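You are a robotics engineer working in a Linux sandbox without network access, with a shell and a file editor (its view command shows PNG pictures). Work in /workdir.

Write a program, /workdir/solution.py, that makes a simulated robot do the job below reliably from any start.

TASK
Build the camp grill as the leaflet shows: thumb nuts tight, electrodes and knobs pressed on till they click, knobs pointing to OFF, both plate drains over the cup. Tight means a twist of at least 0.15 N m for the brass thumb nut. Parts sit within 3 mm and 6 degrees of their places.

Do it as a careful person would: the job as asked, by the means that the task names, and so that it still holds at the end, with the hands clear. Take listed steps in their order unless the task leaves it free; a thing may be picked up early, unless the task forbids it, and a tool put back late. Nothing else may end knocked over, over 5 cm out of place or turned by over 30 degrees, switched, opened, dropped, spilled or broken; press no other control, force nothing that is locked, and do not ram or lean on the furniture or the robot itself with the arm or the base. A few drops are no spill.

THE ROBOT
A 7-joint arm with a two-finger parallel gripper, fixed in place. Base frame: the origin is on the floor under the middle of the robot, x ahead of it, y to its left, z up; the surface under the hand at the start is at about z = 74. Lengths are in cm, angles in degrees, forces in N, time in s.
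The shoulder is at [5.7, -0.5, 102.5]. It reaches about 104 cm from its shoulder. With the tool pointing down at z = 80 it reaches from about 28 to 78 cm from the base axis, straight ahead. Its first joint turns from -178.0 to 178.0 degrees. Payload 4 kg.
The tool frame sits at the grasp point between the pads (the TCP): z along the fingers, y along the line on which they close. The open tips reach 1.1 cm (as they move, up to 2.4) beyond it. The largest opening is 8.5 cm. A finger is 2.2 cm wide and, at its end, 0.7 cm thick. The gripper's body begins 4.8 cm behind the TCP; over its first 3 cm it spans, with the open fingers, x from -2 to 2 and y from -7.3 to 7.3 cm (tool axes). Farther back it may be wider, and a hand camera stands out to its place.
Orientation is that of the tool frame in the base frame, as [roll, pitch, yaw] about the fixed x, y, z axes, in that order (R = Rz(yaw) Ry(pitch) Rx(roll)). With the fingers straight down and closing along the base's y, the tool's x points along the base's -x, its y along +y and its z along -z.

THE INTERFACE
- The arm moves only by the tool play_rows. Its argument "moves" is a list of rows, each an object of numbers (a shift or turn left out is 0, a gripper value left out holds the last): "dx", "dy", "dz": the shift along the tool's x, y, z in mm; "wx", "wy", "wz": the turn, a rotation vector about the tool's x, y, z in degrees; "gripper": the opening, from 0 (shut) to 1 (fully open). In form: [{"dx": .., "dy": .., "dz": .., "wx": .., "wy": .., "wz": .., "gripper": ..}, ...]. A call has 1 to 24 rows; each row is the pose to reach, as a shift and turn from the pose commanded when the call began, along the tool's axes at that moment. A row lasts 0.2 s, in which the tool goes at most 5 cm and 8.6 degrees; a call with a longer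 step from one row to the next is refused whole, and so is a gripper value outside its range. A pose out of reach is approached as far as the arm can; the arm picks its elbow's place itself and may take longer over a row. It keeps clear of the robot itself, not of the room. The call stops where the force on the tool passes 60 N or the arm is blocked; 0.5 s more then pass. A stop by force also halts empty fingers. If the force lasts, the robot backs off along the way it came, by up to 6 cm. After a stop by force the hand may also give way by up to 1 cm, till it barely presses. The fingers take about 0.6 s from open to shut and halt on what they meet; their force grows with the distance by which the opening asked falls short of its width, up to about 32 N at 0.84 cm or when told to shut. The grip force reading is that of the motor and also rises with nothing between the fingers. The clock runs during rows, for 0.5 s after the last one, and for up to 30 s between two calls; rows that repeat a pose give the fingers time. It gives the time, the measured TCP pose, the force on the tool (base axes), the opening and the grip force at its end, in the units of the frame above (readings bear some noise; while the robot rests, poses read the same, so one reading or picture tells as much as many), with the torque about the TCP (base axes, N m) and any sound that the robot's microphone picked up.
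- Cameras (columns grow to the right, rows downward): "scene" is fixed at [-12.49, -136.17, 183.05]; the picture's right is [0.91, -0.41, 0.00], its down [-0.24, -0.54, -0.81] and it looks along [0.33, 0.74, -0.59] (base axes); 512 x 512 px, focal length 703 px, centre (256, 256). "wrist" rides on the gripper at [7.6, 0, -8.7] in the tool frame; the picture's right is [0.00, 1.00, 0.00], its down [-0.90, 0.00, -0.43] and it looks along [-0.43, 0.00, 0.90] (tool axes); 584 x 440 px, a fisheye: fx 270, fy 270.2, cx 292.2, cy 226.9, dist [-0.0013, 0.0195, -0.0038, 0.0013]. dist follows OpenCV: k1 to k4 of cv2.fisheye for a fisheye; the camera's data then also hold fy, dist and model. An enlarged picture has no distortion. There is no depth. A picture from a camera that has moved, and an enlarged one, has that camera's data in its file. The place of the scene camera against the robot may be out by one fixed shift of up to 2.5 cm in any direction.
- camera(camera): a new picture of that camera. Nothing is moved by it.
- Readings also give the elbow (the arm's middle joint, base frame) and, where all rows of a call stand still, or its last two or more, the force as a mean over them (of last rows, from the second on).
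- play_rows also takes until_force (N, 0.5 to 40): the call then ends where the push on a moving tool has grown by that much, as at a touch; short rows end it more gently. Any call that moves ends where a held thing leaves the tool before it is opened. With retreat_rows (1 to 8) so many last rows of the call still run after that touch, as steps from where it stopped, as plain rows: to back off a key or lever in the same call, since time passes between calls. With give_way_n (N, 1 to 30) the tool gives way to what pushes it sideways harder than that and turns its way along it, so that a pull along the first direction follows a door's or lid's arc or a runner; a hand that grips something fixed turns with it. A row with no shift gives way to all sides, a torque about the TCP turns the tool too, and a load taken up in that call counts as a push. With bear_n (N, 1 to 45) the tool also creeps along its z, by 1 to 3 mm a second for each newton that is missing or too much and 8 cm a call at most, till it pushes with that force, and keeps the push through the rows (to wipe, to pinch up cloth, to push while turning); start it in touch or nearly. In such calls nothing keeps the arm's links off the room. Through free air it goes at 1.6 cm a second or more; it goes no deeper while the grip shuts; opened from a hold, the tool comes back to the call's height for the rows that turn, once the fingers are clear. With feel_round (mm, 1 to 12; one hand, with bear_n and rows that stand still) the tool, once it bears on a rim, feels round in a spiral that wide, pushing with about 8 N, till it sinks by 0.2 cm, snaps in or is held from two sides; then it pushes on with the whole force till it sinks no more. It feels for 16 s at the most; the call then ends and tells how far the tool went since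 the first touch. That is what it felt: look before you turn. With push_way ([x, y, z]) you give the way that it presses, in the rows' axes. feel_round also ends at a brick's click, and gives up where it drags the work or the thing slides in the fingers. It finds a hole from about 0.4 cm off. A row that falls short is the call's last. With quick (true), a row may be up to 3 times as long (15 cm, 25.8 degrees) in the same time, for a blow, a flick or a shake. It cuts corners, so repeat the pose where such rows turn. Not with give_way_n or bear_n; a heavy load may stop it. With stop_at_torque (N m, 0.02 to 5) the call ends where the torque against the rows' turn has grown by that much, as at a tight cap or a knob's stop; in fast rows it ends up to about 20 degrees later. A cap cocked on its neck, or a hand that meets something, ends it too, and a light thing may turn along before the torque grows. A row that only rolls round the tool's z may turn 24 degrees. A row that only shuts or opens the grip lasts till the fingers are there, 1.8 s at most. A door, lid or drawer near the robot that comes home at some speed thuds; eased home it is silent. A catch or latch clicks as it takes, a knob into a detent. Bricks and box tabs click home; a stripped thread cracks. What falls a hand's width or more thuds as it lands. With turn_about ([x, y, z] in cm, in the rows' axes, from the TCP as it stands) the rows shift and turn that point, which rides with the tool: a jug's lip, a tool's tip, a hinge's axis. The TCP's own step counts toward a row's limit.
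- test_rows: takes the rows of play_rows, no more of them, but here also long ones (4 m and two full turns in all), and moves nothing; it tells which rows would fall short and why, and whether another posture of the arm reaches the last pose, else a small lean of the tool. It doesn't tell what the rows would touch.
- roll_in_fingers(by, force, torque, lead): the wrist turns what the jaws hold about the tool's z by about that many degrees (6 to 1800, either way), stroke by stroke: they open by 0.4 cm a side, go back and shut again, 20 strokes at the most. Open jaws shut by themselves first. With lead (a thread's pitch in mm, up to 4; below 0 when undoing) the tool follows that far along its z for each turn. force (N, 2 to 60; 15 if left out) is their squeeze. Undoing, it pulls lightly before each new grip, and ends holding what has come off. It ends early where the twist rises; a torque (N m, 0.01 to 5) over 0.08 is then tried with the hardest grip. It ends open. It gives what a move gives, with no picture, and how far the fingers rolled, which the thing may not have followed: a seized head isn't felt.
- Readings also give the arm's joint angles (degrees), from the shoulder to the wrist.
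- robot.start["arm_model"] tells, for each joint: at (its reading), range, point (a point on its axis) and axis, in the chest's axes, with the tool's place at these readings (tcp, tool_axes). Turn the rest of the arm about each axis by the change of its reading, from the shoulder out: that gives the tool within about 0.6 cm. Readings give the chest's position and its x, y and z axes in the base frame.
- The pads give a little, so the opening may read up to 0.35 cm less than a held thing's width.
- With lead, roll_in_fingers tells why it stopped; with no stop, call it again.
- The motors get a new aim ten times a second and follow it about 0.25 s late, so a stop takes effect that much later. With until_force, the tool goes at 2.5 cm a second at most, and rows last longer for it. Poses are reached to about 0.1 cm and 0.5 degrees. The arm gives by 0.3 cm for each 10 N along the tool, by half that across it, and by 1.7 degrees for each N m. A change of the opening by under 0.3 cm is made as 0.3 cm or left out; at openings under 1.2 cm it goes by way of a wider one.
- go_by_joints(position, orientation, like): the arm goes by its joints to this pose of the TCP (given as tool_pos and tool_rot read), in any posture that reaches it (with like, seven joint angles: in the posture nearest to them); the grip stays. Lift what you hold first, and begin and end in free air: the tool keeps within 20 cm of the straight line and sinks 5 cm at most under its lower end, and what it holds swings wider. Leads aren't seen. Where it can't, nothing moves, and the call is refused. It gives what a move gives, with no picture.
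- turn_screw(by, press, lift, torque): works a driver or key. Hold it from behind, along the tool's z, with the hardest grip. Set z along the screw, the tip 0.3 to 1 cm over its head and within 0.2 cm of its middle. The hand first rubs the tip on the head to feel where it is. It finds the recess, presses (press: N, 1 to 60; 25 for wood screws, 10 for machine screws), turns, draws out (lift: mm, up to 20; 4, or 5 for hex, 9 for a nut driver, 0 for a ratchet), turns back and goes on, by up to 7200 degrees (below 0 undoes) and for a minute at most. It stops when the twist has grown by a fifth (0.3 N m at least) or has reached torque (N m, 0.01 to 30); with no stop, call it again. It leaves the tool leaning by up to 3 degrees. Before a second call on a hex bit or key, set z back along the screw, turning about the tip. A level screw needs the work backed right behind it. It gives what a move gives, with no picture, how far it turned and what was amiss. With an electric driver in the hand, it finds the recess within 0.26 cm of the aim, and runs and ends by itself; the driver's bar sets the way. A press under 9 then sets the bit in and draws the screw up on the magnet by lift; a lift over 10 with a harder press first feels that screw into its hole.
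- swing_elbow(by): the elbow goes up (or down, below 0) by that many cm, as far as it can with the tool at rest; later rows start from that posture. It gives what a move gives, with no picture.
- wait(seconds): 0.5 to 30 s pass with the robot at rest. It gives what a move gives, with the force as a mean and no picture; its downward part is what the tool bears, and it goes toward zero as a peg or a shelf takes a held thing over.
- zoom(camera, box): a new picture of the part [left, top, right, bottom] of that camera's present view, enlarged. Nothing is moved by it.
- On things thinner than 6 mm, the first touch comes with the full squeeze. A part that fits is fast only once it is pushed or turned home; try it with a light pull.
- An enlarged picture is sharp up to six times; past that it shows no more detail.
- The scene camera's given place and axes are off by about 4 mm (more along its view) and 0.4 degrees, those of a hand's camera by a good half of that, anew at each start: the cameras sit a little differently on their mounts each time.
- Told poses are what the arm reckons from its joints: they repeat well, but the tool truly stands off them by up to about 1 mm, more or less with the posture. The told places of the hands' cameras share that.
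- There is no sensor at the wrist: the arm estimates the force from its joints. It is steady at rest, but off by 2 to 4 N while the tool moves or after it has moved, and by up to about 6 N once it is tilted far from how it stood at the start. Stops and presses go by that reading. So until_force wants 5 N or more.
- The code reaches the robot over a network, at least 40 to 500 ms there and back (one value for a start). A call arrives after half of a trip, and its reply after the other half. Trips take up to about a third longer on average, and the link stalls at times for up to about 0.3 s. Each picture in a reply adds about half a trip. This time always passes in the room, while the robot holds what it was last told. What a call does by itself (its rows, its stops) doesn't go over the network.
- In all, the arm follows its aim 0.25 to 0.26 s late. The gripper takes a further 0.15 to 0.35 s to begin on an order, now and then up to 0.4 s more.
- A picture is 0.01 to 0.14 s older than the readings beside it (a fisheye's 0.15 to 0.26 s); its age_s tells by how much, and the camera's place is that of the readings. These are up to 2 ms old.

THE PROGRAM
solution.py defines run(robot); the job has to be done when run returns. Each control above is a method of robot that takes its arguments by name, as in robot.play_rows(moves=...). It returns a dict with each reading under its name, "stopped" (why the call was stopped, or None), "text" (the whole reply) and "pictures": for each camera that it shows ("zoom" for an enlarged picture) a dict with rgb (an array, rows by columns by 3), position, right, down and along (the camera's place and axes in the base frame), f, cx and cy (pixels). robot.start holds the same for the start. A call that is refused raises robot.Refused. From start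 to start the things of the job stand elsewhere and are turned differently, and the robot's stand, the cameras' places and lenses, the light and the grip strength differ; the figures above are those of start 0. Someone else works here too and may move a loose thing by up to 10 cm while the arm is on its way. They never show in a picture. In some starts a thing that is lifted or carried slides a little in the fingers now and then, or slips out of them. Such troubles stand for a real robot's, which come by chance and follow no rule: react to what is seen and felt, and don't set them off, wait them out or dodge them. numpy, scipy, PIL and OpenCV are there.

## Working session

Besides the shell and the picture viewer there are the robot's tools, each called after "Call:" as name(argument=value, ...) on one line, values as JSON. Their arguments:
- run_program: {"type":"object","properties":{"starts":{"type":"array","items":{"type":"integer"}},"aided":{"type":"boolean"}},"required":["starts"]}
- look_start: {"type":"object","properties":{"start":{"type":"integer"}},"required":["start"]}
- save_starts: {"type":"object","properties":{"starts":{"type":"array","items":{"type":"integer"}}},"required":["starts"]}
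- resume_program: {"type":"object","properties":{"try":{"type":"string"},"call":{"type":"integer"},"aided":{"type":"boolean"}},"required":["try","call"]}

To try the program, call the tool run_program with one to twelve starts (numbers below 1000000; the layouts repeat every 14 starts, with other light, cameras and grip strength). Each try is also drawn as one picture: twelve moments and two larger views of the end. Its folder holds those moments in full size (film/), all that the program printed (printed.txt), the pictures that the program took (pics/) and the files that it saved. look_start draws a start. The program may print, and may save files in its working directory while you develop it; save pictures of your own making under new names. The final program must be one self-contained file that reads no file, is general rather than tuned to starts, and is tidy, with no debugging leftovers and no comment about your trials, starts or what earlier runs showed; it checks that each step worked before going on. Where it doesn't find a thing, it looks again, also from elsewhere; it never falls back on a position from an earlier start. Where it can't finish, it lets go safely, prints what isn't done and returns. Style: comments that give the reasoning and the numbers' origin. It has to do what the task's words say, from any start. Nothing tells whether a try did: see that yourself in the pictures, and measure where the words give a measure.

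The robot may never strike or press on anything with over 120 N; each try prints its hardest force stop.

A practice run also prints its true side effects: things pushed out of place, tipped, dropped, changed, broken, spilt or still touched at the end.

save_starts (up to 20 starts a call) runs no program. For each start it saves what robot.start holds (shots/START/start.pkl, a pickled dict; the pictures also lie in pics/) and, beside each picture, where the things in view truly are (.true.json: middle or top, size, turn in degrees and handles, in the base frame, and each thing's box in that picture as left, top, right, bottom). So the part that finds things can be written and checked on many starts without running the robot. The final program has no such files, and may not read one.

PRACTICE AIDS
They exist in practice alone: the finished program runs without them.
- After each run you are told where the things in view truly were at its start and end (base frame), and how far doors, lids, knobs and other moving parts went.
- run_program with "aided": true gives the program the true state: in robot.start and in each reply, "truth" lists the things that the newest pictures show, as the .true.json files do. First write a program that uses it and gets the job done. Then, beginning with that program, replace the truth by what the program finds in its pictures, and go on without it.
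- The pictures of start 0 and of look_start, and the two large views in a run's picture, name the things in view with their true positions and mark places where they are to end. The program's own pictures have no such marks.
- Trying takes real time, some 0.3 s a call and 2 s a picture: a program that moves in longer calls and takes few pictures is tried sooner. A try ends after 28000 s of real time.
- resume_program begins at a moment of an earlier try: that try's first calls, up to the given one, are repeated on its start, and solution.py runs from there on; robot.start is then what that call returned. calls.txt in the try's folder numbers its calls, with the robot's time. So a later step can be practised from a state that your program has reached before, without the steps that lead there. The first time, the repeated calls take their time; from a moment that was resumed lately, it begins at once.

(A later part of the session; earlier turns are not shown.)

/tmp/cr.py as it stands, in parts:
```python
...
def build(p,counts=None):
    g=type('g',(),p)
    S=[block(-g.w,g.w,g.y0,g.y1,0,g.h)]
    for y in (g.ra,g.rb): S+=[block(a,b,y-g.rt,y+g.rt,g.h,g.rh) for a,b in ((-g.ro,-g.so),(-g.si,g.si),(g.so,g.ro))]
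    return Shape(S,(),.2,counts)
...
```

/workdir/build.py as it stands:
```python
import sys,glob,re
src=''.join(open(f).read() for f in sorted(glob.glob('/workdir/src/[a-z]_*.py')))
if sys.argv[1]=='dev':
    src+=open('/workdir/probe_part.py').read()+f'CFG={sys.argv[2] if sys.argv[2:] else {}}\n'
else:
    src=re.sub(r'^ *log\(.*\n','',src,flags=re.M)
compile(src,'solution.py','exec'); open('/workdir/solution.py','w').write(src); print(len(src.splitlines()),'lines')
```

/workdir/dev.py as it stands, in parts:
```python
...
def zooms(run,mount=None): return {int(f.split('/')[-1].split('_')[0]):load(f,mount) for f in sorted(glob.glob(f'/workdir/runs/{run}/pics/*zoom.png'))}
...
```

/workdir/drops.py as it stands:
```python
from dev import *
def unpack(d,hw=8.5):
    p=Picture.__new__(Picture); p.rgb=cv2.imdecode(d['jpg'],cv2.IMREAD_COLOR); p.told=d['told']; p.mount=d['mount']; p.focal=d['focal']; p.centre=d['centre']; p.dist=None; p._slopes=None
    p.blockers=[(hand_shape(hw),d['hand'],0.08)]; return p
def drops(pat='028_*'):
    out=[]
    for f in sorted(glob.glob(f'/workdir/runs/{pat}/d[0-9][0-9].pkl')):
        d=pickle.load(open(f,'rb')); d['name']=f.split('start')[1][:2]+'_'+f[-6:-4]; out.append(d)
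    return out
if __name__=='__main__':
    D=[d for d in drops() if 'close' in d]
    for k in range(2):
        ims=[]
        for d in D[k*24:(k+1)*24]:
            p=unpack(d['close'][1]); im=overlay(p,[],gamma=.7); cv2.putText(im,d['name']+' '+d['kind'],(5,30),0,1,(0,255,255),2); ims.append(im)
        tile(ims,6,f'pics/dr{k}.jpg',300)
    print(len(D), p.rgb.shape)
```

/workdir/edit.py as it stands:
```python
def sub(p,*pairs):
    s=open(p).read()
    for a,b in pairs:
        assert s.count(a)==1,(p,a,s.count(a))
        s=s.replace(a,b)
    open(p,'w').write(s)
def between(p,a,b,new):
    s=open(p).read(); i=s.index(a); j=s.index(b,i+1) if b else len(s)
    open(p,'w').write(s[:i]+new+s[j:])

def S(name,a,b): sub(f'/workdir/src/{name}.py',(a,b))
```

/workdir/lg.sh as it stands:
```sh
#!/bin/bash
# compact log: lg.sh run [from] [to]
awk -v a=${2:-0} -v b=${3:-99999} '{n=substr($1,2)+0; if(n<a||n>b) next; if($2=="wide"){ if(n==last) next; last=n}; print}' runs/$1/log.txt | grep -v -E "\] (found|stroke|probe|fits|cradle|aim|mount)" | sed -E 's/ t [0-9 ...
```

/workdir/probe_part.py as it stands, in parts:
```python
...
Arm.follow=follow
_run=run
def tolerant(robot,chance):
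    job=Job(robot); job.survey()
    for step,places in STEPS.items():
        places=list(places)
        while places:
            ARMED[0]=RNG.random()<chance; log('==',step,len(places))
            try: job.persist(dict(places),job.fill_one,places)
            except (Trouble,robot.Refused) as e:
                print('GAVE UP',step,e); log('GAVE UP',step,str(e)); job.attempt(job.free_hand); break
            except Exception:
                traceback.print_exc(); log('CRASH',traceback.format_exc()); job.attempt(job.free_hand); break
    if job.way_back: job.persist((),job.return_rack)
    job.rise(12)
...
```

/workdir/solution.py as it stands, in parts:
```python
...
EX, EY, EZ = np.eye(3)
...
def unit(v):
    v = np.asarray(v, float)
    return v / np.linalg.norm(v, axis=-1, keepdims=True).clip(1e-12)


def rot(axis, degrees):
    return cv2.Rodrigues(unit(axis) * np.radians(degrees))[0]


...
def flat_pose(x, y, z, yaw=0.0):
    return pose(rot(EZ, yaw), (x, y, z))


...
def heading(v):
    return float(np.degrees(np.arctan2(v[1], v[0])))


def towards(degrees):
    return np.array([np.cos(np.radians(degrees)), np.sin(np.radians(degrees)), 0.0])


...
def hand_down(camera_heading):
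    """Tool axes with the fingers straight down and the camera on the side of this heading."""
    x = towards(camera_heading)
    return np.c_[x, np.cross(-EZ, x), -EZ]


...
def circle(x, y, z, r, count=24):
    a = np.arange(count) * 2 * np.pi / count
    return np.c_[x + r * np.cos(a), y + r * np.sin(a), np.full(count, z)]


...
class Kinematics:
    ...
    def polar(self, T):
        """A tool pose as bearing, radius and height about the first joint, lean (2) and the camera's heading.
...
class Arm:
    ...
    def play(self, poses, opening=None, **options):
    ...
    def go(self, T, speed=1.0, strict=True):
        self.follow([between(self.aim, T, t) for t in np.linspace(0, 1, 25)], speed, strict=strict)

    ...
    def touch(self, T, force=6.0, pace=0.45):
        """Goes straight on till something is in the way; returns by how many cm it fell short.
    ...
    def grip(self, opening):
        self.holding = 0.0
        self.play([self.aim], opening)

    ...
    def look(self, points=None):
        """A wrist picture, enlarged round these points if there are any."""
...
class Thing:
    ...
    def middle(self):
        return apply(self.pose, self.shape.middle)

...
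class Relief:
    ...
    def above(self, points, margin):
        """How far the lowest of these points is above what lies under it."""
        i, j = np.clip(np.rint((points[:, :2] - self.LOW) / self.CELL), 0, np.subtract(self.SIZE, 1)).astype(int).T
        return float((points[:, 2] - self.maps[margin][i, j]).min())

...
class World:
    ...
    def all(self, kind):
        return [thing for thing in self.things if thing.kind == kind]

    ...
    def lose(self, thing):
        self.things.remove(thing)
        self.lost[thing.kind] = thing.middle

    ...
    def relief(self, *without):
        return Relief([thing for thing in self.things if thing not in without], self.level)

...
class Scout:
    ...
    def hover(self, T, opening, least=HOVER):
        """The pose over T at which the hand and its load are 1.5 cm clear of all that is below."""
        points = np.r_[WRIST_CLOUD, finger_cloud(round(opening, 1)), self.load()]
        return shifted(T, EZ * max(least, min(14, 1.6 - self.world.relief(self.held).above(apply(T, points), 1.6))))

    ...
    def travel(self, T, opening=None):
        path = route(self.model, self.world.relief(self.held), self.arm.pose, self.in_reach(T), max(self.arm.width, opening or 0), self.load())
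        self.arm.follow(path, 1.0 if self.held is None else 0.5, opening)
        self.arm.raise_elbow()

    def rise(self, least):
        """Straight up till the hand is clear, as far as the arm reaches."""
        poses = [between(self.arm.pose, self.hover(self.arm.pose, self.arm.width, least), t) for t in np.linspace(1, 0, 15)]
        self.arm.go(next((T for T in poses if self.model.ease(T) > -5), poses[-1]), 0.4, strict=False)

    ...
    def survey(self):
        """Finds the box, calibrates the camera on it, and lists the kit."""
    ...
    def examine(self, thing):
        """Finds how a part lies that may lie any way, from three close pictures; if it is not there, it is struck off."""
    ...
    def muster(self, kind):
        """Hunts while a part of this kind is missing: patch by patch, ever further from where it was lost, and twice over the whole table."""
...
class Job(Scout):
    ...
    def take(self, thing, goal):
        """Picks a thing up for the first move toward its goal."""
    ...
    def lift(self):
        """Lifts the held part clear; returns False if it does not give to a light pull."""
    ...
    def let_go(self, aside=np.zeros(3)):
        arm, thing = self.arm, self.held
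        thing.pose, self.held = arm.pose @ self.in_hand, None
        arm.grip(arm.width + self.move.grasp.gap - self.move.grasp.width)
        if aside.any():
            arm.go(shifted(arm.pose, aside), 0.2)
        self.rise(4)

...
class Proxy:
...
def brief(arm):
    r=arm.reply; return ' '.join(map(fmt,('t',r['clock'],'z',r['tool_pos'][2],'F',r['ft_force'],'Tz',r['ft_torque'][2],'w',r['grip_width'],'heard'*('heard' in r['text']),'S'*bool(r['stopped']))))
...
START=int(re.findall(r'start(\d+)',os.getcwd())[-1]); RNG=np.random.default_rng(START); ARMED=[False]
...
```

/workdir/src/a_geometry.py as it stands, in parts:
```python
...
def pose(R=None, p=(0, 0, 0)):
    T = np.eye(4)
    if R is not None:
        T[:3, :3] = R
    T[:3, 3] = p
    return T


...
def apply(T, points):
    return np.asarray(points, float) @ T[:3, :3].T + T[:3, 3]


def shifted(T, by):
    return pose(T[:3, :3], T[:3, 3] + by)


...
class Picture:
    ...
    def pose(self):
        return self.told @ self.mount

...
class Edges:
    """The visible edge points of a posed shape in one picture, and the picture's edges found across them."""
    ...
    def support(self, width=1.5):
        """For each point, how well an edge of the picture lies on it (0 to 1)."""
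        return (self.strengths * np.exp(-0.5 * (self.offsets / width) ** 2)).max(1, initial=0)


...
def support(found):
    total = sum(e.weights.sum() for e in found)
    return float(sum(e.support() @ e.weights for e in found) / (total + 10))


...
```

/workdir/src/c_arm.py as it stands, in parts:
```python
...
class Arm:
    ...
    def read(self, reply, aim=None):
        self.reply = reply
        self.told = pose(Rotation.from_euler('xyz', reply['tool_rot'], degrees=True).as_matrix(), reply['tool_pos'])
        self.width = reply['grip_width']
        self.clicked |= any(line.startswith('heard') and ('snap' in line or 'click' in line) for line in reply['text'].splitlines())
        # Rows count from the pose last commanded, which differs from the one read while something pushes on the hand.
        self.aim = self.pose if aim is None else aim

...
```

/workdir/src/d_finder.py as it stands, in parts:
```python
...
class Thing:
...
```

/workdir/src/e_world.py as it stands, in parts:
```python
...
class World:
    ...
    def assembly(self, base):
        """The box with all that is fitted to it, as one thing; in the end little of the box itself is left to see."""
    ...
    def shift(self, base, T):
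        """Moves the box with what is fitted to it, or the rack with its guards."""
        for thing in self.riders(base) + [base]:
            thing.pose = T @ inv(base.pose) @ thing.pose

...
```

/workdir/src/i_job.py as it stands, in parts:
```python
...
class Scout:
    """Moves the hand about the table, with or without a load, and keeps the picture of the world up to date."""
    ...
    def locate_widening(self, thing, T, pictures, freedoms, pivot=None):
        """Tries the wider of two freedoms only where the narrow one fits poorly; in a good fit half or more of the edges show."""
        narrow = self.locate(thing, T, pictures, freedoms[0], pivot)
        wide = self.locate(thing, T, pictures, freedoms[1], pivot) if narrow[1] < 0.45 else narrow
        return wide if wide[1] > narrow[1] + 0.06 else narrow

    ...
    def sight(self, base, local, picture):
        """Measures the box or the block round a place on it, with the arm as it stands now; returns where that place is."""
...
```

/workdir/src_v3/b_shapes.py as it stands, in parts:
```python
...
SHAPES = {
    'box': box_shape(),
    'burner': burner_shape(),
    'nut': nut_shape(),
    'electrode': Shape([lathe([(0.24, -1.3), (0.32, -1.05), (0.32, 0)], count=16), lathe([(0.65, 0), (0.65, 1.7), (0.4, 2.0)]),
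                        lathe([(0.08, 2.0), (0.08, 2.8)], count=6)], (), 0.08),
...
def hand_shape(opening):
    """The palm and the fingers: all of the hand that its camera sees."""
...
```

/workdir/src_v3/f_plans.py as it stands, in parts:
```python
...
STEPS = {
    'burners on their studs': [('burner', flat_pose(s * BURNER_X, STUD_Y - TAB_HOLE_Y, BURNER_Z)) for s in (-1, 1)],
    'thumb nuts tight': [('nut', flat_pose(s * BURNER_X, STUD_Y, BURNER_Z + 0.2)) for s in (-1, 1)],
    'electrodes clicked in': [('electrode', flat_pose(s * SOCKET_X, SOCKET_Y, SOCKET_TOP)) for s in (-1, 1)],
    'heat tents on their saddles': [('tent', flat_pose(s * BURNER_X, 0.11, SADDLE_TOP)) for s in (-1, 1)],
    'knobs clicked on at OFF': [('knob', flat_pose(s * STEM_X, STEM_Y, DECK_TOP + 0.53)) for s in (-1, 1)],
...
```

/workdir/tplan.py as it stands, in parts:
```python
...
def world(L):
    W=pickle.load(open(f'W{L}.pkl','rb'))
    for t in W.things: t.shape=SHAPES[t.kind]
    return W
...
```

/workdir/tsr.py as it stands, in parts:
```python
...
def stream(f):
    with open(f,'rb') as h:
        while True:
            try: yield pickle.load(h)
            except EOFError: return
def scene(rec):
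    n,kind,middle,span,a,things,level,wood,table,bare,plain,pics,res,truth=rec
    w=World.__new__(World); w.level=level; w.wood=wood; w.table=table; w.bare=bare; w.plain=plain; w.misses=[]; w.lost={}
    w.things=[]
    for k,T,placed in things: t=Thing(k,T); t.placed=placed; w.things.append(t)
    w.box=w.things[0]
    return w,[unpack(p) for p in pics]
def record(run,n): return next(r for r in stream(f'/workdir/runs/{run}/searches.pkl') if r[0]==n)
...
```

```bash
cd /workdir && cat > tsight.py <<'EOF'
from tsr import *
run='029_start16'
F=[r for r in stream(f'runs/{run}/fits.pkl') if r[0]==455 and r[1]=='box'][0]
n,kind,T,freedom,pivot,r,hand,width,ps=F
rec=record(run,445); w,pics=scene(rec)
im=cv2.imread(f'runs/{run}/o0455_1_backguard.jpg')[...,::-1]; rgb=(255*(im/255.)**(1/.7)).astype(np.uint8)
print([f for f in sorted(os.listdir(f'runs/{run}/pics')) if f[:2] in('45','44')], rgb.shape)
told,mount,bl=ps[0]
p=pics[0]; p.rgb=rgb; p.told=told; p.mount=mount; p._slopes=None
# recover focal and centre from the zoom rule
S=Scout.__new__(Scout); S.world=w; S.held=None
p.centre=np.array(rgb.shape[1::-1])/2-.5
best=max(((support([Edges(SHAPES['back guard'],[B for k,B,g in bl if k=='back guard'][0],p,0,900)]),f) for f in np.arange(300,700,4.) for p.focal in [np.array([f,f])] for p.blockers in [[]]))
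print(best); p.focal=np.array([best[1]]*2); p.blockers=[(hand_shape(round(width,1)),hand,.08)]
w.things.append(Thing('back guard',[B for k,B,g in bl if k=='back guard'][0]))
def log(*a): print(*a)
local=STEPS['wind guards in their clips'][0][1]; home=w.box.pose.copy()
for d in ((0,0),(.2,0),(-.2,.1),(.6,.3),(-.9,.2),(0,1)):
    w.shift(w.box,shifted(home,(*d,0))); t0=time.time()
    try: print('  ->',d,(S.sight(w.box,local,p)-home@local)[:3,3],'%.1fs'%(time.time()-t0))
    except Trouble as e: print(e)
EOF
python3 tsight.py
```

```text
['445_zoom.json', '445_zoom.png', '449_zoom.json', '449_zoom.png', '457_zoom.json', '457_zoom.png', '459_zoom.json', '459_zoom.png'] (584, 584, 3)
(0.17896880826257544, np.float64(304.0))Traceback (most recent call last):
  File "/workdir/tsight.py", line 20, in <module>
    try: print('  ->',d,(S.sight(w.box,local,p)-home@local)[:3,3],'%.1fs'%(time.time()-t0))
                         ~~~~~~~^^^^^^^^^^^^^^^
  File "/workdir/src/i_job.py", line 277, in sight
    log('sight', (T @ local - place)[:3, 3], rotvec(inv(base.pose) @ T)[2], shown)
    ^^^
NameError: name 'log' is not defined
```

```bash
cd /workdir && python3 - <<'EOF'
s=open('tsight.py').read()
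i=s.index("im=cv2.imread"); j=s.index("w.things.append")
s=s[:i]+'''told,mount,bl=ps[0]
Z=zooms(run,mount); k=min(Z,key=lambda k:np.abs(Z[k].told-told).max()); print(k,np.abs(Z[k].told-told).max(),sorted(Z)[150:175]); p=Z[k]
S=Scout.__new__(Scout); S.world=w; S.held=None
p.blockers=[(hand_shape(round(width,1)),hand,.08)]
'''+s[j:].replace("def log(*a): print(*a)","import dev; dev.log=print")
open('tsight.py','w').write(s)
EOF
python3 tsight.py
```

```text
500 0.0 [690, 696, 706, 715, 717, 719, 729, 736, 742, 748, 755, 761, 767, 773, 779, 785, 791, 797, 804, 810, 820, 828, 830, 832, 842]
sight [ 0.004 -0.169 -0.064] -0.02147824667713055 0.5921267820581915
  fine [-0.045  0.106  0.001] 0.4160532064905712
  -> (0, 0) [-0.041 -0.063 -0.064] 0.4s
sight [-0.189 -0.17  -0.064] -0.037368829291736044 0.5926486488883084
  fine [-0.051  0.107  0.001] 0.37936055580553935
  -> (0.2, 0) [-0.039 -0.064 -0.063] 0.4s
sight [ 0.198 -0.263 -0.062] 0.0011667538610847892 0.5897841250129499
  fine [-0.038  0.101  0.001] 0.4139073279842363
  -> (-0.2, 0.1) [-0.04  -0.062 -0.062] 0.4s
sight [-0.268 -0.403  0.011] -0.09323928841612733 0.5103850614210483
  fine [ 0.051  0.082 -0.   ] 0.2530220883342341
  -> (0.6, 0.3) [ 0.383 -0.021  0.011] 0.4s
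sight [-0.115 -0.419 -0.03 ] -0.0799163969721139 0.5148265350614227
  fine [-0.073  0.028  0.001] 0.6645882398191091
  -> (-0.9, 0.2) [-1.088 -0.19  -0.029] 0.4s
sight [ 0.    -1.176 -0.068] -0.04888572718903383 0.590692593643413
  fine [-0.042  0.112  0.001] 0.4161881815544729
  -> (0, 1) [-0.042 -0.065 -0.067] 0.6s
```

```bash
cd /workdir && cat > e5.py <<'EOF'
from edit import *
S('i_job', "def locate_widening(self, thing, T, pictures, freedoms, pivot=None):", "def locate_widening(self, thing, T, pictures, freedoms, pivot=None, good=0.45):")
S('i_job', "if narrow[1] < 0.45 else narrow", "if narrow[1] < good else narrow")
S('i_job', "        return wide if wide[1] > narrow[1] + 0.06 else narrow", "        return wide if wide[1] > narrow[1] + 0.05 else narrow")
S('i_job', "        T, shown = self.locate_widening(self.world.assembly(base), base.pose, [picture], [narrow, wide], place[:3, 3])",
"""        # With so many parallel edges, even a wrong fit may reach 0.55.
        T, shown = self.locate_widening(self.world.assembly(base), base.pose, [picture], [narrow, wide], place[:3, 3], 0.65)""")
EOF
PYTHONPATH=. python3 e5.py; sed -i 's/(0,1)):/(0,1),(.4,0),(-.4,0),(1.2,.5),(-.5,-1)):/' tsight.py; python3 tsight.py | grep -E -- "->|^sight"
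```

```text
sight [ 0.004 -0.169 -0.064] -0.02147824667713055 0.5921267820581915
  -> (0, 0) [-0.041 -0.063 -0.064] 0.7s
sight [-0.189 -0.17  -0.064] -0.037368829291736044 0.5926486488883084
  -> (0.2, 0) [-0.039 -0.064 -0.063] 0.6s
sight [ 0.198 -0.263 -0.062] 0.0011667538610847892 0.5897841250129499
  -> (-0.2, 0.1) [-0.04  -0.062 -0.062] 0.6s
sight [-0.596 -0.482 -0.072] -0.06608925315350804 0.5936010564699717
  -> (0.6, 0.3) [-0.042 -0.066 -0.071] 0.6s
sight [ 0.9   -0.378 -0.073] -0.03323242514054992 0.5931229539290815
  -> (-0.9, 0.2) [-0.042 -0.065 -0.072] 0.6s
sight [ 0.    -1.176 -0.068] -0.04888572718843524 0.5906925936434193
  -> (0, 1) [-0.042 -0.065 -0.067] 0.6s
sight [-0.399 -0.178 -0.072] -0.03348574100115901 0.5932388601955014
  -> (0.4, 0) [-0.042 -0.065 -0.072] 0.6s
sight [ 0.364 -0.158 -0.062] 0.03842054156337441 0.5742340874229546
  -> (-0.4, 0) [-0.04  -0.061 -0.062] 0.6s
sight [-1.198 -0.677 -0.071] -0.0318025456397676 0.5935260151326129
  -> (1.2, 0.5) [-0.042 -0.065 -0.071] 0.6s
sight [ 0.498  0.818 -0.072] -0.06270830400292793 0.5955876809765598
  -> (-0.5, -1) [-0.043 -0.066 -0.071] 0.6s
```

```bash
cd /workdir && python3 - <<'EOF'
s=open('probe_part.py').read()
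s=s.replace("    for step,places in STEPS.items():\n        places=list(places)","    for step,places in STEPS.items():\n        places=list(places); digit=str(2+ALL.index(step))")
s=s.replace("ARMED[0]=RNG.random()<chance;","ARMED[0]=digit in chance;")
s=s.replace("_run=run\n","_run=run; ALL=list(STEPS)\n").replace("TRIES=6","TRIES=4").replace("((),0)","((),'')")
open('probe_part.py','w').write(s)
EOF
python3 build.py dev "{15:('89','9'),17:('89','9')}"
```

```text
2517 lines
```

Call:
run_program(starts=[15,17], aided=true)

```text
start 15: the program ran to its end; ended at 559 s after 221 calls; force stops 0; side effects: none; picture: runs/030_start15/film.png
truly, at the start (base frame, cm): green fire box middle [42.8, 34.2, 77.7], turned -147.0 degrees; burner tube middle [13.1, 42.8, 75.5], turned -145.0 degrees; heat tent middle [70.2, -12.4, 75.1], turned -90.0 degrees; flat cooking plate middle [28.4, 61.2, 75.3], turned -139.0 degrees; burner tube middle [17.1, 45.7, 75.5], turned -145.0 degrees; heat tent middle [59.7, -3.6, 75.1], turned -77.0 degrees; ribbed cooking plate middle [65.5, 16.9, 75.3], turned -38.0 degrees; side wind guard middle [10.1, 71.2, 78.6], turned 45.0 degrees; side wind guard middle [12.6, 68.7, 78.6], turned 45.0 degrees; back wind guard middle [15.1, 66.3, 78.6], turned 45.0 degrees; drip cup middle [3.1, 58.7, 75.8], turned 59.0 degrees; brass thumb nut middle [55.7, 3.3, 75.0], turned -36.0 degrees; spark electrode middle [49.1, 13.0, 74.6], turned -94.0 degrees; grey gas knob middle [87.3, 1.2, 75.4], turned -66.0 degrees; brass thumb nut middle [76.9, 7.8, 75.0], turned -74.0 degrees; spark electrode middle [73.1, 28.8, 74.6], turned -44.0 degrees
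truly, at the end (base frame, cm): green fire box middle [42.8, 34.2, 77.7], turned -147.0 degrees; burner tube middle [13.1, 42.8, 75.5], turned -145.0 degrees; heat tent middle [70.2, -12.4, 75.1], turned -90.0 degrees; flat cooking plate middle [50.3, 36.9, 82.1], turned -146.0 degrees; burner tube middle [17.1, 45.7, 75.5], turned -145.0 degrees; heat tent middle [59.8, -4.8, 75.1], turned -89.0 degrees; ribbed cooking plate middle [37.4, 28.4, 82.1], turned -147.0 degrees; side wind guard middle [10.1, 71.2, 78.6], turned 45.0 degrees; side wind guard middle [12.6, 68.7, 78.6], turned 45.0 degrees; back wind guard middle [72.1, 18.5, 74.1], turned 65.0 degrees; drip cup middle [3.1, 58.7, 75.8], turned 59.0 degrees; brass thumb nut middle [56.2, 0.9, 75.0], turned -44.0 degrees; spark electrode middle [50.5, 12.8, 74.7], turned -4.0 degrees; grey gas knob middle [87.3, 1.2, 75.4], turned -66.0 degrees; brass thumb nut middle [76.9, 7.8, 75.0], turned -74.0 degrees; spark electrode middle [73.4, 29.2, 74.7], turned 46.0 degrees
[143] TROUBLE the hand cannot get at the back guard t 347.30 z 80.17 F (-3.30 3.
[192] TROUBLE the hand cannot get at the back guard t 487.70 z 80.23 F (-2.00 0.
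[218] TROUBLE the fingers missed the back guard t 551.20 z 76.63 F (-6.90 1.60 2
GAVE UP wind guards in their clips the fingers missed the back guard
calls 221 real 599 cpu 103

start 17: the program ran to its end; ended at 480 s after 210 calls; force stops 0; side effects: none; picture: runs/030_start17/film.png
truly, at the start (base frame, cm): green fire box middle [43.6, 23.7, 77.7], turned -93.0 degrees; burner tube middle [33.8, 53.9, 75.5], turned 173.0 degrees; heat tent middle [30.9, 1.1, 75.1], turned -96.0 degrees; flat cooking plate middle [56.0, 52.1, 75.3], turned -103.0 degrees; burner tube middle [24.7, 25.5, 74.9], turned -14.0 degrees; heat tent middle [29.7, -9.0, 75.1], turned -68.0 degrees; ribbed cooking plate middle [49.0, -4.2, 75.3], turned -96.0 degrees; side wind guard middle [38.5, 78.4, 78.6], turned -17.0 degrees; side wind guard middle [37.5, 75.1, 78.6], turned -17.0 degrees; back wind guard middle [36.4, 71.8, 78.6], turned -17.0 degrees; drip cup middle [25.9, 62.2, 75.8], turned 167.0 degrees; brass thumb nut middle [63.3, 9.9, 75.0], turned -58.0 degrees; spark electrode middle [25.2, -18.8, 74.6], turned -135.0 degrees; grey gas knob middle [43.7, -32.2, 75.4], turned 123.0 degrees; brass thumb nut middle [50.2, -17.8, 75.0], turned 152.0 degrees; spark electrode middle [71.0, -2.3, 74.6], turned 93.0 degrees
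truly, at the end (base frame, cm): green fire box middle [43.6, 23.7, 77.7], turned -93.0 degrees; burner tube middle [30.7, 51.7, 75.5], turned 153.0 degrees; heat tent middle [30.9, 1.1, 75.1], turned -96.0 degrees; flat cooking plate middle [45.8, 31.3, 82.1], turned -93.0 degrees; burner tube middle [24.7, 25.5, 74.9], turned -14.0 degrees; heat tent middle [29.7, -9.0, 75.1], turned -68.0 degrees; ribbed cooking plate middle [45.1, 16.0, 82.1], turned -93.0 degrees; side wind guard middle [38.5, 78.6, 78.6], turned -18.0 degrees; side wind guard middle [37.3, 75.3, 78.6], turned -18.0 degrees; back wind guard middle [58.6, 51.9, 74.1], turned -92.0 degrees; drip cup middle [25.9, 62.2, 75.8], turned 167.0 degrees; brass thumb nut middle [63.3, 9.9, 75.0], turned -58.0 degrees; spark electrode middle [25.2, -18.8, 74.6], turned -135.0 degrees; grey gas knob middle [43.7, -32.2, 75.4], turned 123.0 degrees; brass thumb nut middle [50.2, -17.8, 75.0], turned 152.0 degrees; spark electrode middle [71.0, -2.3, 74.6], turned 93.0 degrees
[125] TROUBLE the fingers missed the back guard t 265.10 z 76.66 F (-0.90 -2.20 
[150] TROUBLE the fingers missed the back guard t 323.00 z 76.67 F (-1.80 -4.00 
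[196] TROUBLE the hand cannot get at the back guard t 450.50 z 80.14 F (-3.00 -2
GAVE UP wind guards in their clips the hand cannot get at the back guard
calls 210 real 550 cpu 81
```

```bash
cd /workdir; W=170 ./lg.sh 030_start15 75 230 | grep -v -E "fine|sight" | head -60; echo; W=170 ./lg.sh 030_start17 70 230 | grep -v -E "fine|sight"| head -50
```

```text
[75] inspect back guard (0.15 -0.16 0.01) (-2.29 -2.27 -0.05) 0.73
[77] down 0.0 (0.01 0.01 0.0)
[78] width 0.28 22.60
[84] DROP 31 35 (49.26 23.98 93.42)
[84] TROUBLE practice drop z 93.55 F (-2.7 -0.1 1.8) w 0.0 heard 
[92]   truth (((55.7 12.5 74.1) 90)) 
[92] wide back guard (49.25 23.98) 0.93 (55.62 12.31 73.95)
[98]   truth (((55.7 12.5 74.1) 90)) 
[98] examine back guard 1.19 (55.64 12.36 73.99) (0.02 0.05 0.05) tilt 89.35
[104]   truth (((55.7 12.5 74.1) 90)) 
[104] examine back guard 1.18 (55.63 12.36 73.99) (-0.01 0.01 -0.0) tilt 89.39
[104] shove (13.96 51.15 76.62 0.0 0.0 0.0) (10.39 -6.0 0.0)
[108] shoved (10.38 -5.79 -0.1) z 76.64 F (-4.7 4.8 8.1) w 0.0  
[115]   truth (((66.0 6.7 74.1) 90)) 
[115] examine back guard 0.81 (65.98 6.65 73.95) (5.15 -2.71 -0.04) tilt 89.63
[115] shove (6.31 60.35 76.57 0.0 0.0 -60.0) (6.0 10.39 0.0)
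[119] shoved (6.16 10.24 -0.05) z 76.65 F (-4.5 -2.8 7.3) w 0.0  
[126]   truth (((72.2 17.0 74.1) 90)) 
[126] examine back guard 1.05 (72.11 16.93 73.96) (3.13 5.08 0.01) tilt 90.23
[126] shove (14.35 67.42 76.8 0.0 -20.0 -0.0) (10.39 6.0 0.0)
[130] shoved (10.46 5.97 -0.12) z 76.85 F (-5.2 0.8 7.0) w 0.0  
[137]   truth (((82.6 23.0 74.1) 90)) 
[137] examine back guard 1.06 (82.53 22.87 74.01) (5.22 2.94 0.04) tilt 88.94
[137] shove (16.62 79.05 76.87 0.0 -20.0 -120.0) (-10.39 -6.0 0.0)
[142] shoved (-10.08 -5.89 -0.26) z 76.74 F (-1.9 3.1 6.3) w 0.0  
[143] TROUBLE the hand cannot get at the back guard z 80.17 F (-3.3 3.1 0.3) w 0.0  
[151]   truth (((72.5 17.0 74.1) 90)) 
[151] examine back guard 1.08 (72.42 16.96 73.95) (-4.91 -2.91 -0.06) tilt 89.31
[151] shove (14.31 67.73 76.82 -0.0 -20.0 120.0) (10.39 6.0 0.0)
[156] shoved (10.5 5.87 -0.18) z 76.71 F (-3.3 1.2 7.8) w 0.0  
[165]   truth (((83.0 22.9 74.1) 90)) 
[165] examine back guard 1.08 (82.99 22.85 74.0) (5.37 2.89 0.05) tilt 89.13
[165] shove (16.52 79.48 76.88 -0.0 -20.0 -60.0) (-10.39 -6.0 0.0)
[169] shoved (-10.14 -5.91 -0.34) z 76.71 F (2.2 3.5 6.0) w 0.0  
[176]   truth (((73.1 17.1 74.1) 90)) 
[176] examine back guard 1.1 (73.01 17.0 73.94) (-4.78 -2.85 -0.06) tilt 89.40
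[176] shove (14.22 68.31 76.86 -0.0 -20.0 -30.0) (10.39 6.0 0.0)
[180] shoved (10.42 5.97 -0.22) z 76.81 F (-6.9 0.0 8.7) w 0.0  
[187]   truth (((83.6 23.1 74.1) 90)) 
[187] examine back guard 1.07 (83.53 22.97 73.99) (5.32 2.97 0.05) tilt 89.39
[187] shove (16.49 80.03 76.91 -0.0 -20.0 -30.0) (-10.39 -6.0 0.0)
[191] shoved (-10.15 -5.85 -0.23) z 76.85 F (-0.7 2.1 6.0) w 0.0  
[192] TROUBLE the hand cannot get at the back guard z 80.23 F (-2.0 0.8 1.0) w 0.0  
[200]   truth (((73.6 17.2 74.1) 90)) 
[200] examine back guard 1.08 (73.5 17.15 73.96) (-4.84 -2.82 -0.02) tilt 89.03
[200] shove (14.64 67.76 76.62 0.0 0.0 119.59) (-4.33 2.5 0.0)
[204] shoved (-3.92 2.36 -0.1) z 76.65 F (0.9 0.9 7.3) w 0.0  
[212]   truth (((69.9 19.4 74.1) 90)) 
[212] examine back guard 1.11 (69.81 19.35 73.97) (-1.52 0.95 0.0) tilt 90.03
[212] take fallen back guard Pinch 8.0 (17.81 67.68 75.19 -0.02 -0.02 -131.86) -> (55.84 38.62 84.6 -0.18 0.16 -132.51) tilt 90.00
[217] down -0.26 (0.0 0.03 -0.26)
[218] width 0.0 16.90
[218] TROUBLE the fingers missed the back guard z 76.63 F (-6.9 1.6 22.4) w 0.0  
[218] GAVE UP wind guards in their clips the fingers missed the back guard

[70] inspect rack (-0.07 -0.27 0.0) (0.0 0.0 -0.46) 0.53
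[73] down 0.03 (-0.09 0.0 -0.04)
[74] width 1.6 36.80
[75] slid 0.04 z 76.81 F (-2.0 0.3 -0.4) w 1.6  
[78] take back guard (0) (59.49 68.21 82.81 0.0 0.0 59.27) -> (24.93 54.62 86.21 0.0 0.0 62.43)
[82] inspect back guard (-0.31 -0.13 0.02) (-3.07 5.59 0.71) 0.78
[84] down -0.01 (-0.0 0.04 -0.01)
[85] width 0.28 32.30
[90] DROP 18 25 (55.12 27.03 93.37)
[90] TROUBLE practice drop z 93.53 F (-2.3 -0.5 -1.3) w 0.32  
[98]   truth (((61.1 34.4 74.1) 90)) 
[98] wide back guard (55.13 27.0) 0.82 (61.02 34.22 73.97)
[104]   truth (((61.1 34.4 74.1) 90)) 
[104] examine back guard 1.2 (61.07 34.22 73.87) (0.05 -0.0 -0.1) tilt 90.57
[110]   truth (((61.1 34.4 74.1) 90)) 
[110] examine back guard 1.21 (61.08 34.21 73.93) (0.01 -0.0 0.05) tilt 91.02
[110] shove (30.35 63.85 76.57 0.0 0.0 1.49) (0.0 12.0 0.0)
[114] shoved (0.21 11.81 -0.09) z 76.65 F (-1.6 -7.7 6.7) w 0.0  
[121]   truth (((61.3 46.2 74.1) 90)) 
[121] examine back guard 1.09 (61.24 46.05 73.94) (0.17 5.84 0.01) tilt 89.82
[121] take fallen back guard Pinch 8.0 (39.81 71.93 75.15 -0.1 -0.15 56.42) -> (16.89 33.15 84.53 -0.2 -0.57 -19.53) tilt 90.00
[124] down -0.26 (0.03 0.01 -0.26)
[125] width 0.0 28.60
[125] TROUBLE the fingers missed the back guard z 76.66 F (-0.9 -2.2 -1.7) w 0.0  S
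[133]   truth (((63.0 46.8 74.1) 90)) 
[133] examine back guard 1.11 (62.91 46.66 73.92) (1.67 0.6 -0.02) tilt 90.53
[133] shove (38.38 74.29 76.83 0.33 -20.0 -29.05) (-0.0 -12.0 0.0)
[137] shoved (0.19 -11.75 -0.18) z 76.84 F (-1.6 2.2 5.5) w 0.0  
[144]   truth (((63.2 35.0 74.1) 90)) 
[144] examine back guard 1.07 (63.11 34.87 73.94) (0.2 -5.79 0.02) tilt 89.69
[144] take fallen back guard Pinch 8.0 (31.4 66.92 75.15 -0.14 -0.28 64.04) -> (16.88 33.16 84.53 0.01 0.03 -19.52) tilt 90.00
[149] down -0.25 (0.06 0.08 -0.25)
[150] width 0.0 27.20
[150] TROUBLE the fingers missed the back guard z 76.67 F (-1.8 -4.0 6.8) w 0.0  S
[158]   truth (((66.9 35.3 74.1) 90)) 
[158] examine back guard 0.65 (66.83 35.23 73.89) (3.72 0.36 -0.05) tilt 90.71
[158] shove (30.07 69.48 76.6 0.0 -20.0 -90.0) (0.0 12.0 0.0)
[162] shoved (0.28 11.92 -0.19) z 76.57 F (-2.2 -4.5 6.9) w 0.0  
[169]   truth (((67.1 47.1 74.1) 90)) 
[169] examine back guard 0.93 (67.02 46.99 73.97) (0.19 5.76 0.08) tilt 89.79
[169] shove (37.59 76.2 76.84 -0.0 -20.0 60.0) (-5.0 0.0 0.0)
[173] shoved (-4.67 0.08 -0.28) z 76.73 F (2.2 -1.8 7.7) w 0.0  
[180]   truth (((62.5 47.3 74.1) 90)) 
[180] examine back guard 1.14 (62.45 47.19 73.84) (-2.07 0.2 -0.12) tilt 90.37
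[180] shove (40.89 71.27 76.78 -0.35 -20.0 28.99) (6.0 10.39 0.0)
[184] shoved (6.17 10.34 -0.14) z 76.82 F (-4.3 -4.1 6.5) w 0.0  
[191]   truth (((68.7 57.5 74.1) 90)) 
[191] examine back guard 1.1 (68.54 57.34 74.03) (3.09 4.96 0.19) tilt 90.25
[191] shove (42.43 81.27 76.99 0.03 -20.0 30.08) (-10.39 -6.0 0.0)
[195] shoved (-10.05 -5.71 -0.34) z 76.84 F (0.7 0.4 6.5) w 0.0  
```

View /workdir/runs/030_start15/film.png

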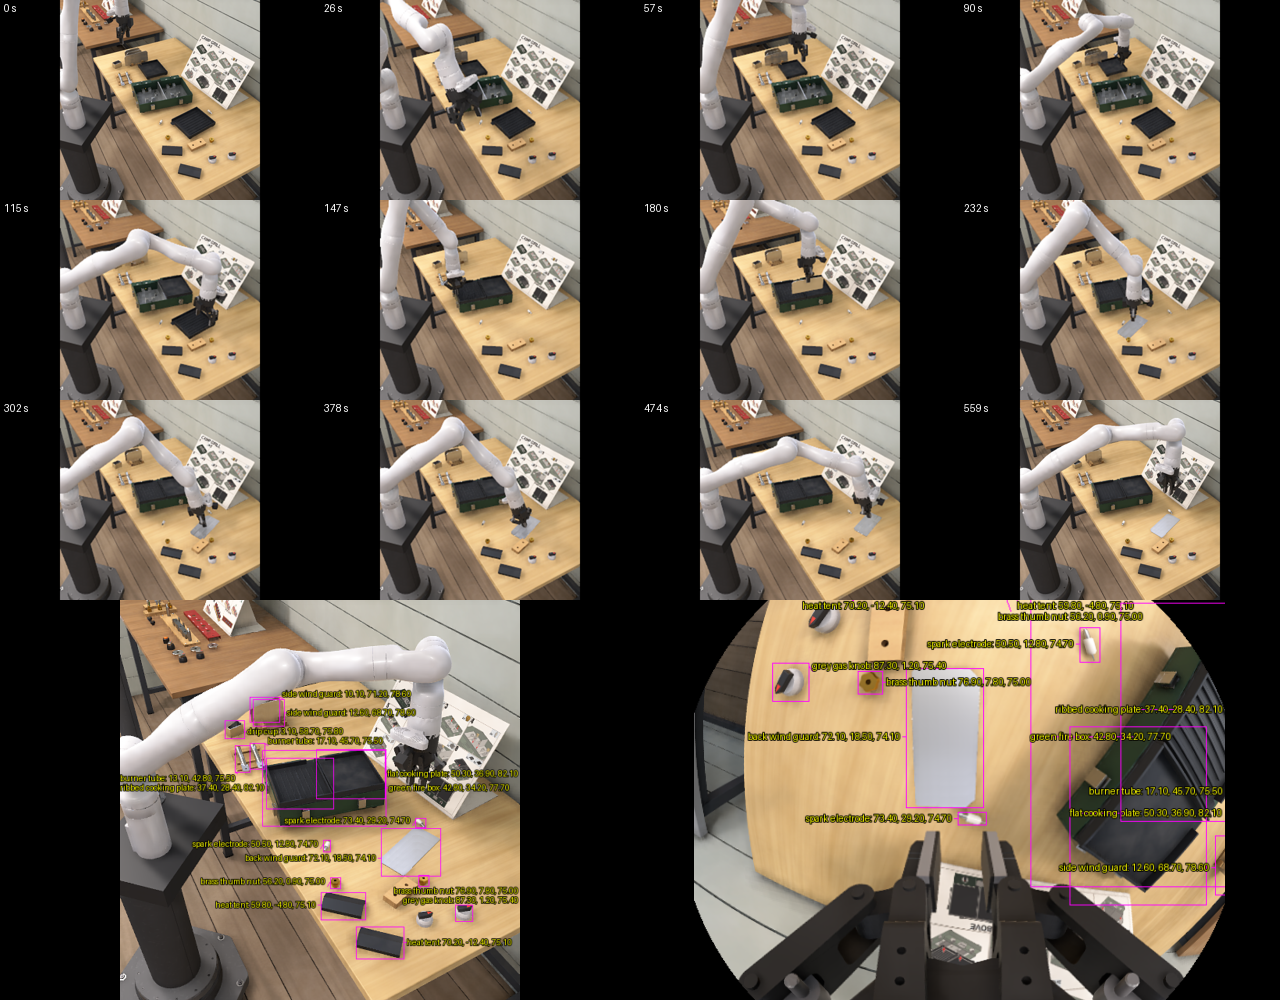

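```bash
cd /workdir && grep -E "^\[(12[2-6]|14[6-9]|150)\]" runs/030_start17/replies.txt | cut -c1-330; grep -E "^\[(21[4-9])\]" runs/030_start15/replies.txt | cut -c1-330; grep -E "mount" runs/030_start1[57]/log.txt; python3 - <<'EOF'
from tsr import *
for run,n in (('030_start17',121),('030_start17',144),('030_start15',212)):
    r=record(run,n); T=r[12][0][1]; t=[t for t in r[13] if 'back' in t['name']][0]; print(t); print(T.round(3), apply(T,SHAPES['back guard'].middle), r[6])
    print([ (x['name'],x['centre']) for x in r[13] if 'box' in x['name']], r[5][0][1][:3,3])
EOF
```

```text
[122] play_rows 13 {} 257.60 (61.14 46.19 82.26) (-180.00 0.00 96.30) F (-2.40 -2.70 1.20) T (0.14 -0.37 0.04) w 8.52 J (39 75 -6 17 5 89 56) ()
[123] play_rows 7 {'until_force': 6.0} 259.80 (61.17 46.16 79.24) (-180.00 0.00 96.30) F (-1.30 -1.70 -0.50) T (0.17 -0.20 0.06) w 8.52 J (39 75 -6 20 6 84 55) ()
[124] play_rows 11 {'until_force': 6.0} 262.60 (61.23 46.18 75.05) (-180.00 0.00 96.20) F (-2.10 -4.60 4.00) T (0.31 -0.16 0.24) w 8.52 J (39 78 -6 23 6 80 55) ()
[125] play_rows 1 {} 265.10 (61.28 46.61 76.66) (179.40 -0.30 96.40) F (-0.90 -2.20 -1.70) T (0.26 -0.19 0.04) w 0.00 J (39 77 -6 22 6 81 55) (stopped in row 1: the held thing left the tool; the commanded pose is now the measured one)
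[126] play_rows 1 {} 266.30 (61.28 46.61 76.69) (179.40 -0.30 96.40) F (-0.10 -2.10 0.00) T (0.22 -0.04 0.10) w 2.20 J (39 77 -6 22 6 81 55) ()
[146] play_rows 8 {'until_force': 6.0} 315.10 (63.04 35.02 79.29) (179.60 -0.30 95.70) F (-0.70 -1.90 -1.00) T (0.04 -0.06 0.15) w 8.48 J (27 64 -11 48 11 68 59) ()
[147] play_rows 10 {'until_force': 6.0} 317.70 (63.12 34.97 75.88) (179.90 -0.30 95.70) F (-1.50 -1.70 -1.50) T (0.12 -0.32 0.03) w 8.48 J (27 66 -11 49 11 65 59) (stopped in row 9: the force on the tool changed by as much as was asked; the commanded pose now lies on the ro)
[148] play_rows 6 {'until_force': 6.0} 319.40 (63.09 34.95 75.34) (-179.90 -0.10 95.50) F (0.60 -3.00 -0.60) T (0.30 -0.09 0.20) w 8.48 J (27 67 -11 48 11 66 59) (stopped in row 5: the force on the tool changed by as much as was asked; the commanded pose now lies on the ro)
[149] play_rows 3 {'until_force': 6.0} 320.70 (63.13 35.06 75.07) (180.00 -0.10 95.60) F (-1.60 -2.80 2.10) T (0.12 -0.33 0.30) w 8.48 J (28 67 -11 48 11 65 59) ()
[150] play_rows 1 {} 323.00 (63.08 35.47 76.67) (179.60 -0.30 95.70) F (-1.80 -4.00 6.80) T (0.19 -0.20 0.12) w 0.00 J (28 66 -11 48 11 66 59) (stopped in row 1: the held thing left the tool; the commanded pose is now the measured one)
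[214] play_rows 12 {} 542.30 (70.44 20.56 82.26) (179.90 -0.20 -114.00) F (-4.70 2.60 0.60) T (-0.32 -0.66 0.16) w 8.52 J (25 64 25 43 -23 76 -122) ()
[215] play_rows 7 {'until_force': 6.0} 544.50 (70.46 20.57 79.36) (179.90 -0.20 -114.00) F (-3.10 1.70 -1.00) T (-0.40 -0.55 -0.04) w 8.52 J (26 66 24 45 -23 73 -122) ()
[216] play_rows 10 {'until_force': 6.0} 547.60 (70.44 20.60 75.06) (179.90 -0.20 -114.00) F (-2.50 1.10 0.80) T (-0.36 -0.35 0.14) w 8.52 J (26 68 24 46 -24 69 -121) (stopped in row 10: the force on the tool changed by as much as was asked; the commanded pose now lies on the r)
[217] play_rows 2 {'until_force': 6.0} 548.80 (70.45 20.60 75.05) (179.90 -0.10 -114.00) F (-4.60 0.50 4.80) T (-0.36 -0.32 0.17) w 8.52 J (26 68 24 46 -24 69 -121) ()
[218] play_rows 1 {} 551.20 (70.75 21.10 76.63) (-179.50 0.70 -113.80) F (-6.90 1.60 22.40) T (-0.25 -0.22 0.01) w 0.00 J (26 67 24 46 -24 69 -121) ()
[219] play_rows 1 {} 552.90 (70.85 21.08 76.66) (-179.50 0.70 -113.80) F (-0.90 0.80 2.50) T (-0.30 -0.28 0.00) w 2.16 J (26 67 24 46 -24 70 -121) ()
runs/030_start15/log.txt:[29] mount (-0.07 0.02 0.24) (0.19 -0.03 -0.05) pads (-0.13 0.09 0.13) 0.87 box (42.58 34.22 73.83) -146.68
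runs/030_start17/log.txt:[27] mount (0.19 0.08 0.14) (0.03 0.04 0.01) pads (-0.12 0.03 0.16) 0.83 box (43.26 23.59 73.77) -92.64
{'name': 'back wind guard', 'centre': [61.3, 46.2, 74.1], 'size': [17.8, 0.3, 8.0], 'yaw': -84.0, 'tilt': 90, 'foot_top_z': [74.0, 74.3]}
[[-0.109 -0.004  0.994 57.266]
 [ 0.994  0.01   0.109 45.62 ]
 [-0.011  1.     0.003 73.924]
 [ 0.     0.     0.     1.   ]] [61.243 46.054 73.937] 73.76913875453756
[('green fire box', [43.6, 23.7, 77.7])] [43.262 23.588 73.769]
{'name': 'back wind guard', 'centre': [63.2, 35.0, 74.1], 'size': [17.8, 0.3, 8.0], 'yaw': -85.0, 'tilt': 90, 'foot_top_z': [74.0, 74.3]}
[[-0.095 -0.005  0.995 59.128]
 [ 0.995 -0.001  0.095 34.489]
 [ 0.001  1.     0.005 73.92 ]
 [ 0.     0.     0.     1.   ]] [63.11  34.868 73.941] 73.76913875453756
[('green fire box', [43.6, 23.7, 77.7])] [43.262 23.588 73.769]
{'name': 'back wind guard', 'centre': [69.9, 19.4, 74.1], 'size': [17.8, 0.3, 8.0], 'yaw': 66.0, 'tilt': 90, 'foot_top_z': [74.0, 74.3]}
[[ 0.407  0.002 -0.913 73.464]
 [ 0.913  0.004  0.407 17.723]
 [ 0.004 -1.    -0.    73.969]
 [ 0.     0.     0.     1.   ]] [69.811 19.353 73.967] 73.83399063243078
[('green fire box', [42.8, 34.2, 77.7])] [42.583 34.221 73.834]
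```

```bash
cd /workdir && cat > probe7.py <<'EOF'

def run(robot):
    global P
    P=Proxy(robot); job=Job(P); job.survey(); w=job.world; arm=job.arm; m=job.model
    kind='back guard' if START%2 else 'side guard'
    g=min(w.all(kind),key=lambda t:np.linalg.norm(t.middle[:2]))
    job.take(g,w.box.pose@STEPS['wind guards in their clips'][0 if START%2 else 1][1]); job.lift()
    rel=w.relief(g); disc=np.concatenate([circle(0,0,.1,r) for r in np.arange(0,10,1.5)])
    spots=[s for s in w.bare if 40<np.linalg.norm(s[:2]-m.column[:2])<64 and rel.above(s+disc,1.6)>0]
    if not spots: spots=[s for s in w.bare if 35<np.linalg.norm(s[:2]-m.column[:2])<68 and rel.above(s+.8*disc,1.6)>0]
    s=spots[len(spots)//2]; b=heading(s-m.column)
    T=pose(rot(EZ,b)@rot(EX,25)@hand_down(0),s+(0,0,8.5)-4*towards(b+90)*0)
    job.travel(shifted(T,8*EZ)); arm.touch(T); job.let_go(); g.pose=flat_pose(*s,0)@pose(rot(EX,90),(0,4,.15)); w.lose(g); job.muster(kind); g=[t for t in w.all(kind) if t.fallen][0]
    for h,to,rows in ((.22,7.85,1),(.1,7.85,1),(0,7.85,1),(.22,7.5,1),(.1,7.5,1),(.3,7.85,1),(.1,0,1)):
      try:
        job.examine(g); y=unit(g.pose[:3,2]*(1,1,0)); R=min((np.c_[np.cross(k*y,-EZ),k*y,-EZ] for k in(-1,1)),key=lambda R:abs(m.polar(pose(R,g.middle))[5]))
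        T=pose(R,np.r_[g.middle[:2],w.level+1.1])
        job.travel(job.hover(T,8.53),8.53); arm.touch(shifted(T,.8*EZ)); arm.go(shifted(T,.7*EZ),.1); short=arm.touch(shifted(T,-.7*EZ),7,.15)-.7
        log('== try',h,to,'touch',short,(arm.pose-T)[:3,3],brief(arm))
        arm.go(shifted(T,((arm.pose-T)[2,3]+h)*EZ),.1); log('at',(arm.pose-T)[:3,3],brief(arm))
        arm.play([arm.aim]*2,to); log('shut',(arm.pose-T)[:3,3],brief(arm),arm.reply['gripper_force'])
        if arm.width>7:
            A=arm.aim; arm.go(shifted(A,3*EZ),.2); log('lifted',brief(arm),arm.reply['gripper_force'],arm.reply['stopped'])
            p=arm.look(); cv2.imwrite(f'x{P.n}.jpg',p.rgb[...,::-1]); log([(t['centre'],t.get('tilt')) for t in P.truth if t['name'].startswith(kind[:4]) and np.linalg.norm(np.subtract(t['centre'],g.middle)[:2])<8])
            arm.go(shifted(A,10*EZ),.5); arm.go(shifted(A,10*EZ+8*towards(b+90))@flat_pose(0,0,0,40),.5); arm.go(shifted(A,10*EZ),.5)
            p=arm.look(); log('carried',brief(arm),[(t['centre'],t.get('tilt')) for t in P.truth if t['name'].startswith(kind[:4]) and np.linalg.norm(np.subtract(t['centre'],g.middle)[:2])<8])
            arm.touch(A)
        arm.grip(8.53); job.rise(5)
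      except Trouble as e:
        log('TROUBLE',str(e)); arm.grip(8.53); job.rise(5)
        if g not in w.things: job.muster(kind); g=[t for t in w.all(kind) if t.fallen][0]
EOF
python3 build.py dev "{}" && cat probe7.py >> solution.py
```

```text
2517 lines
```

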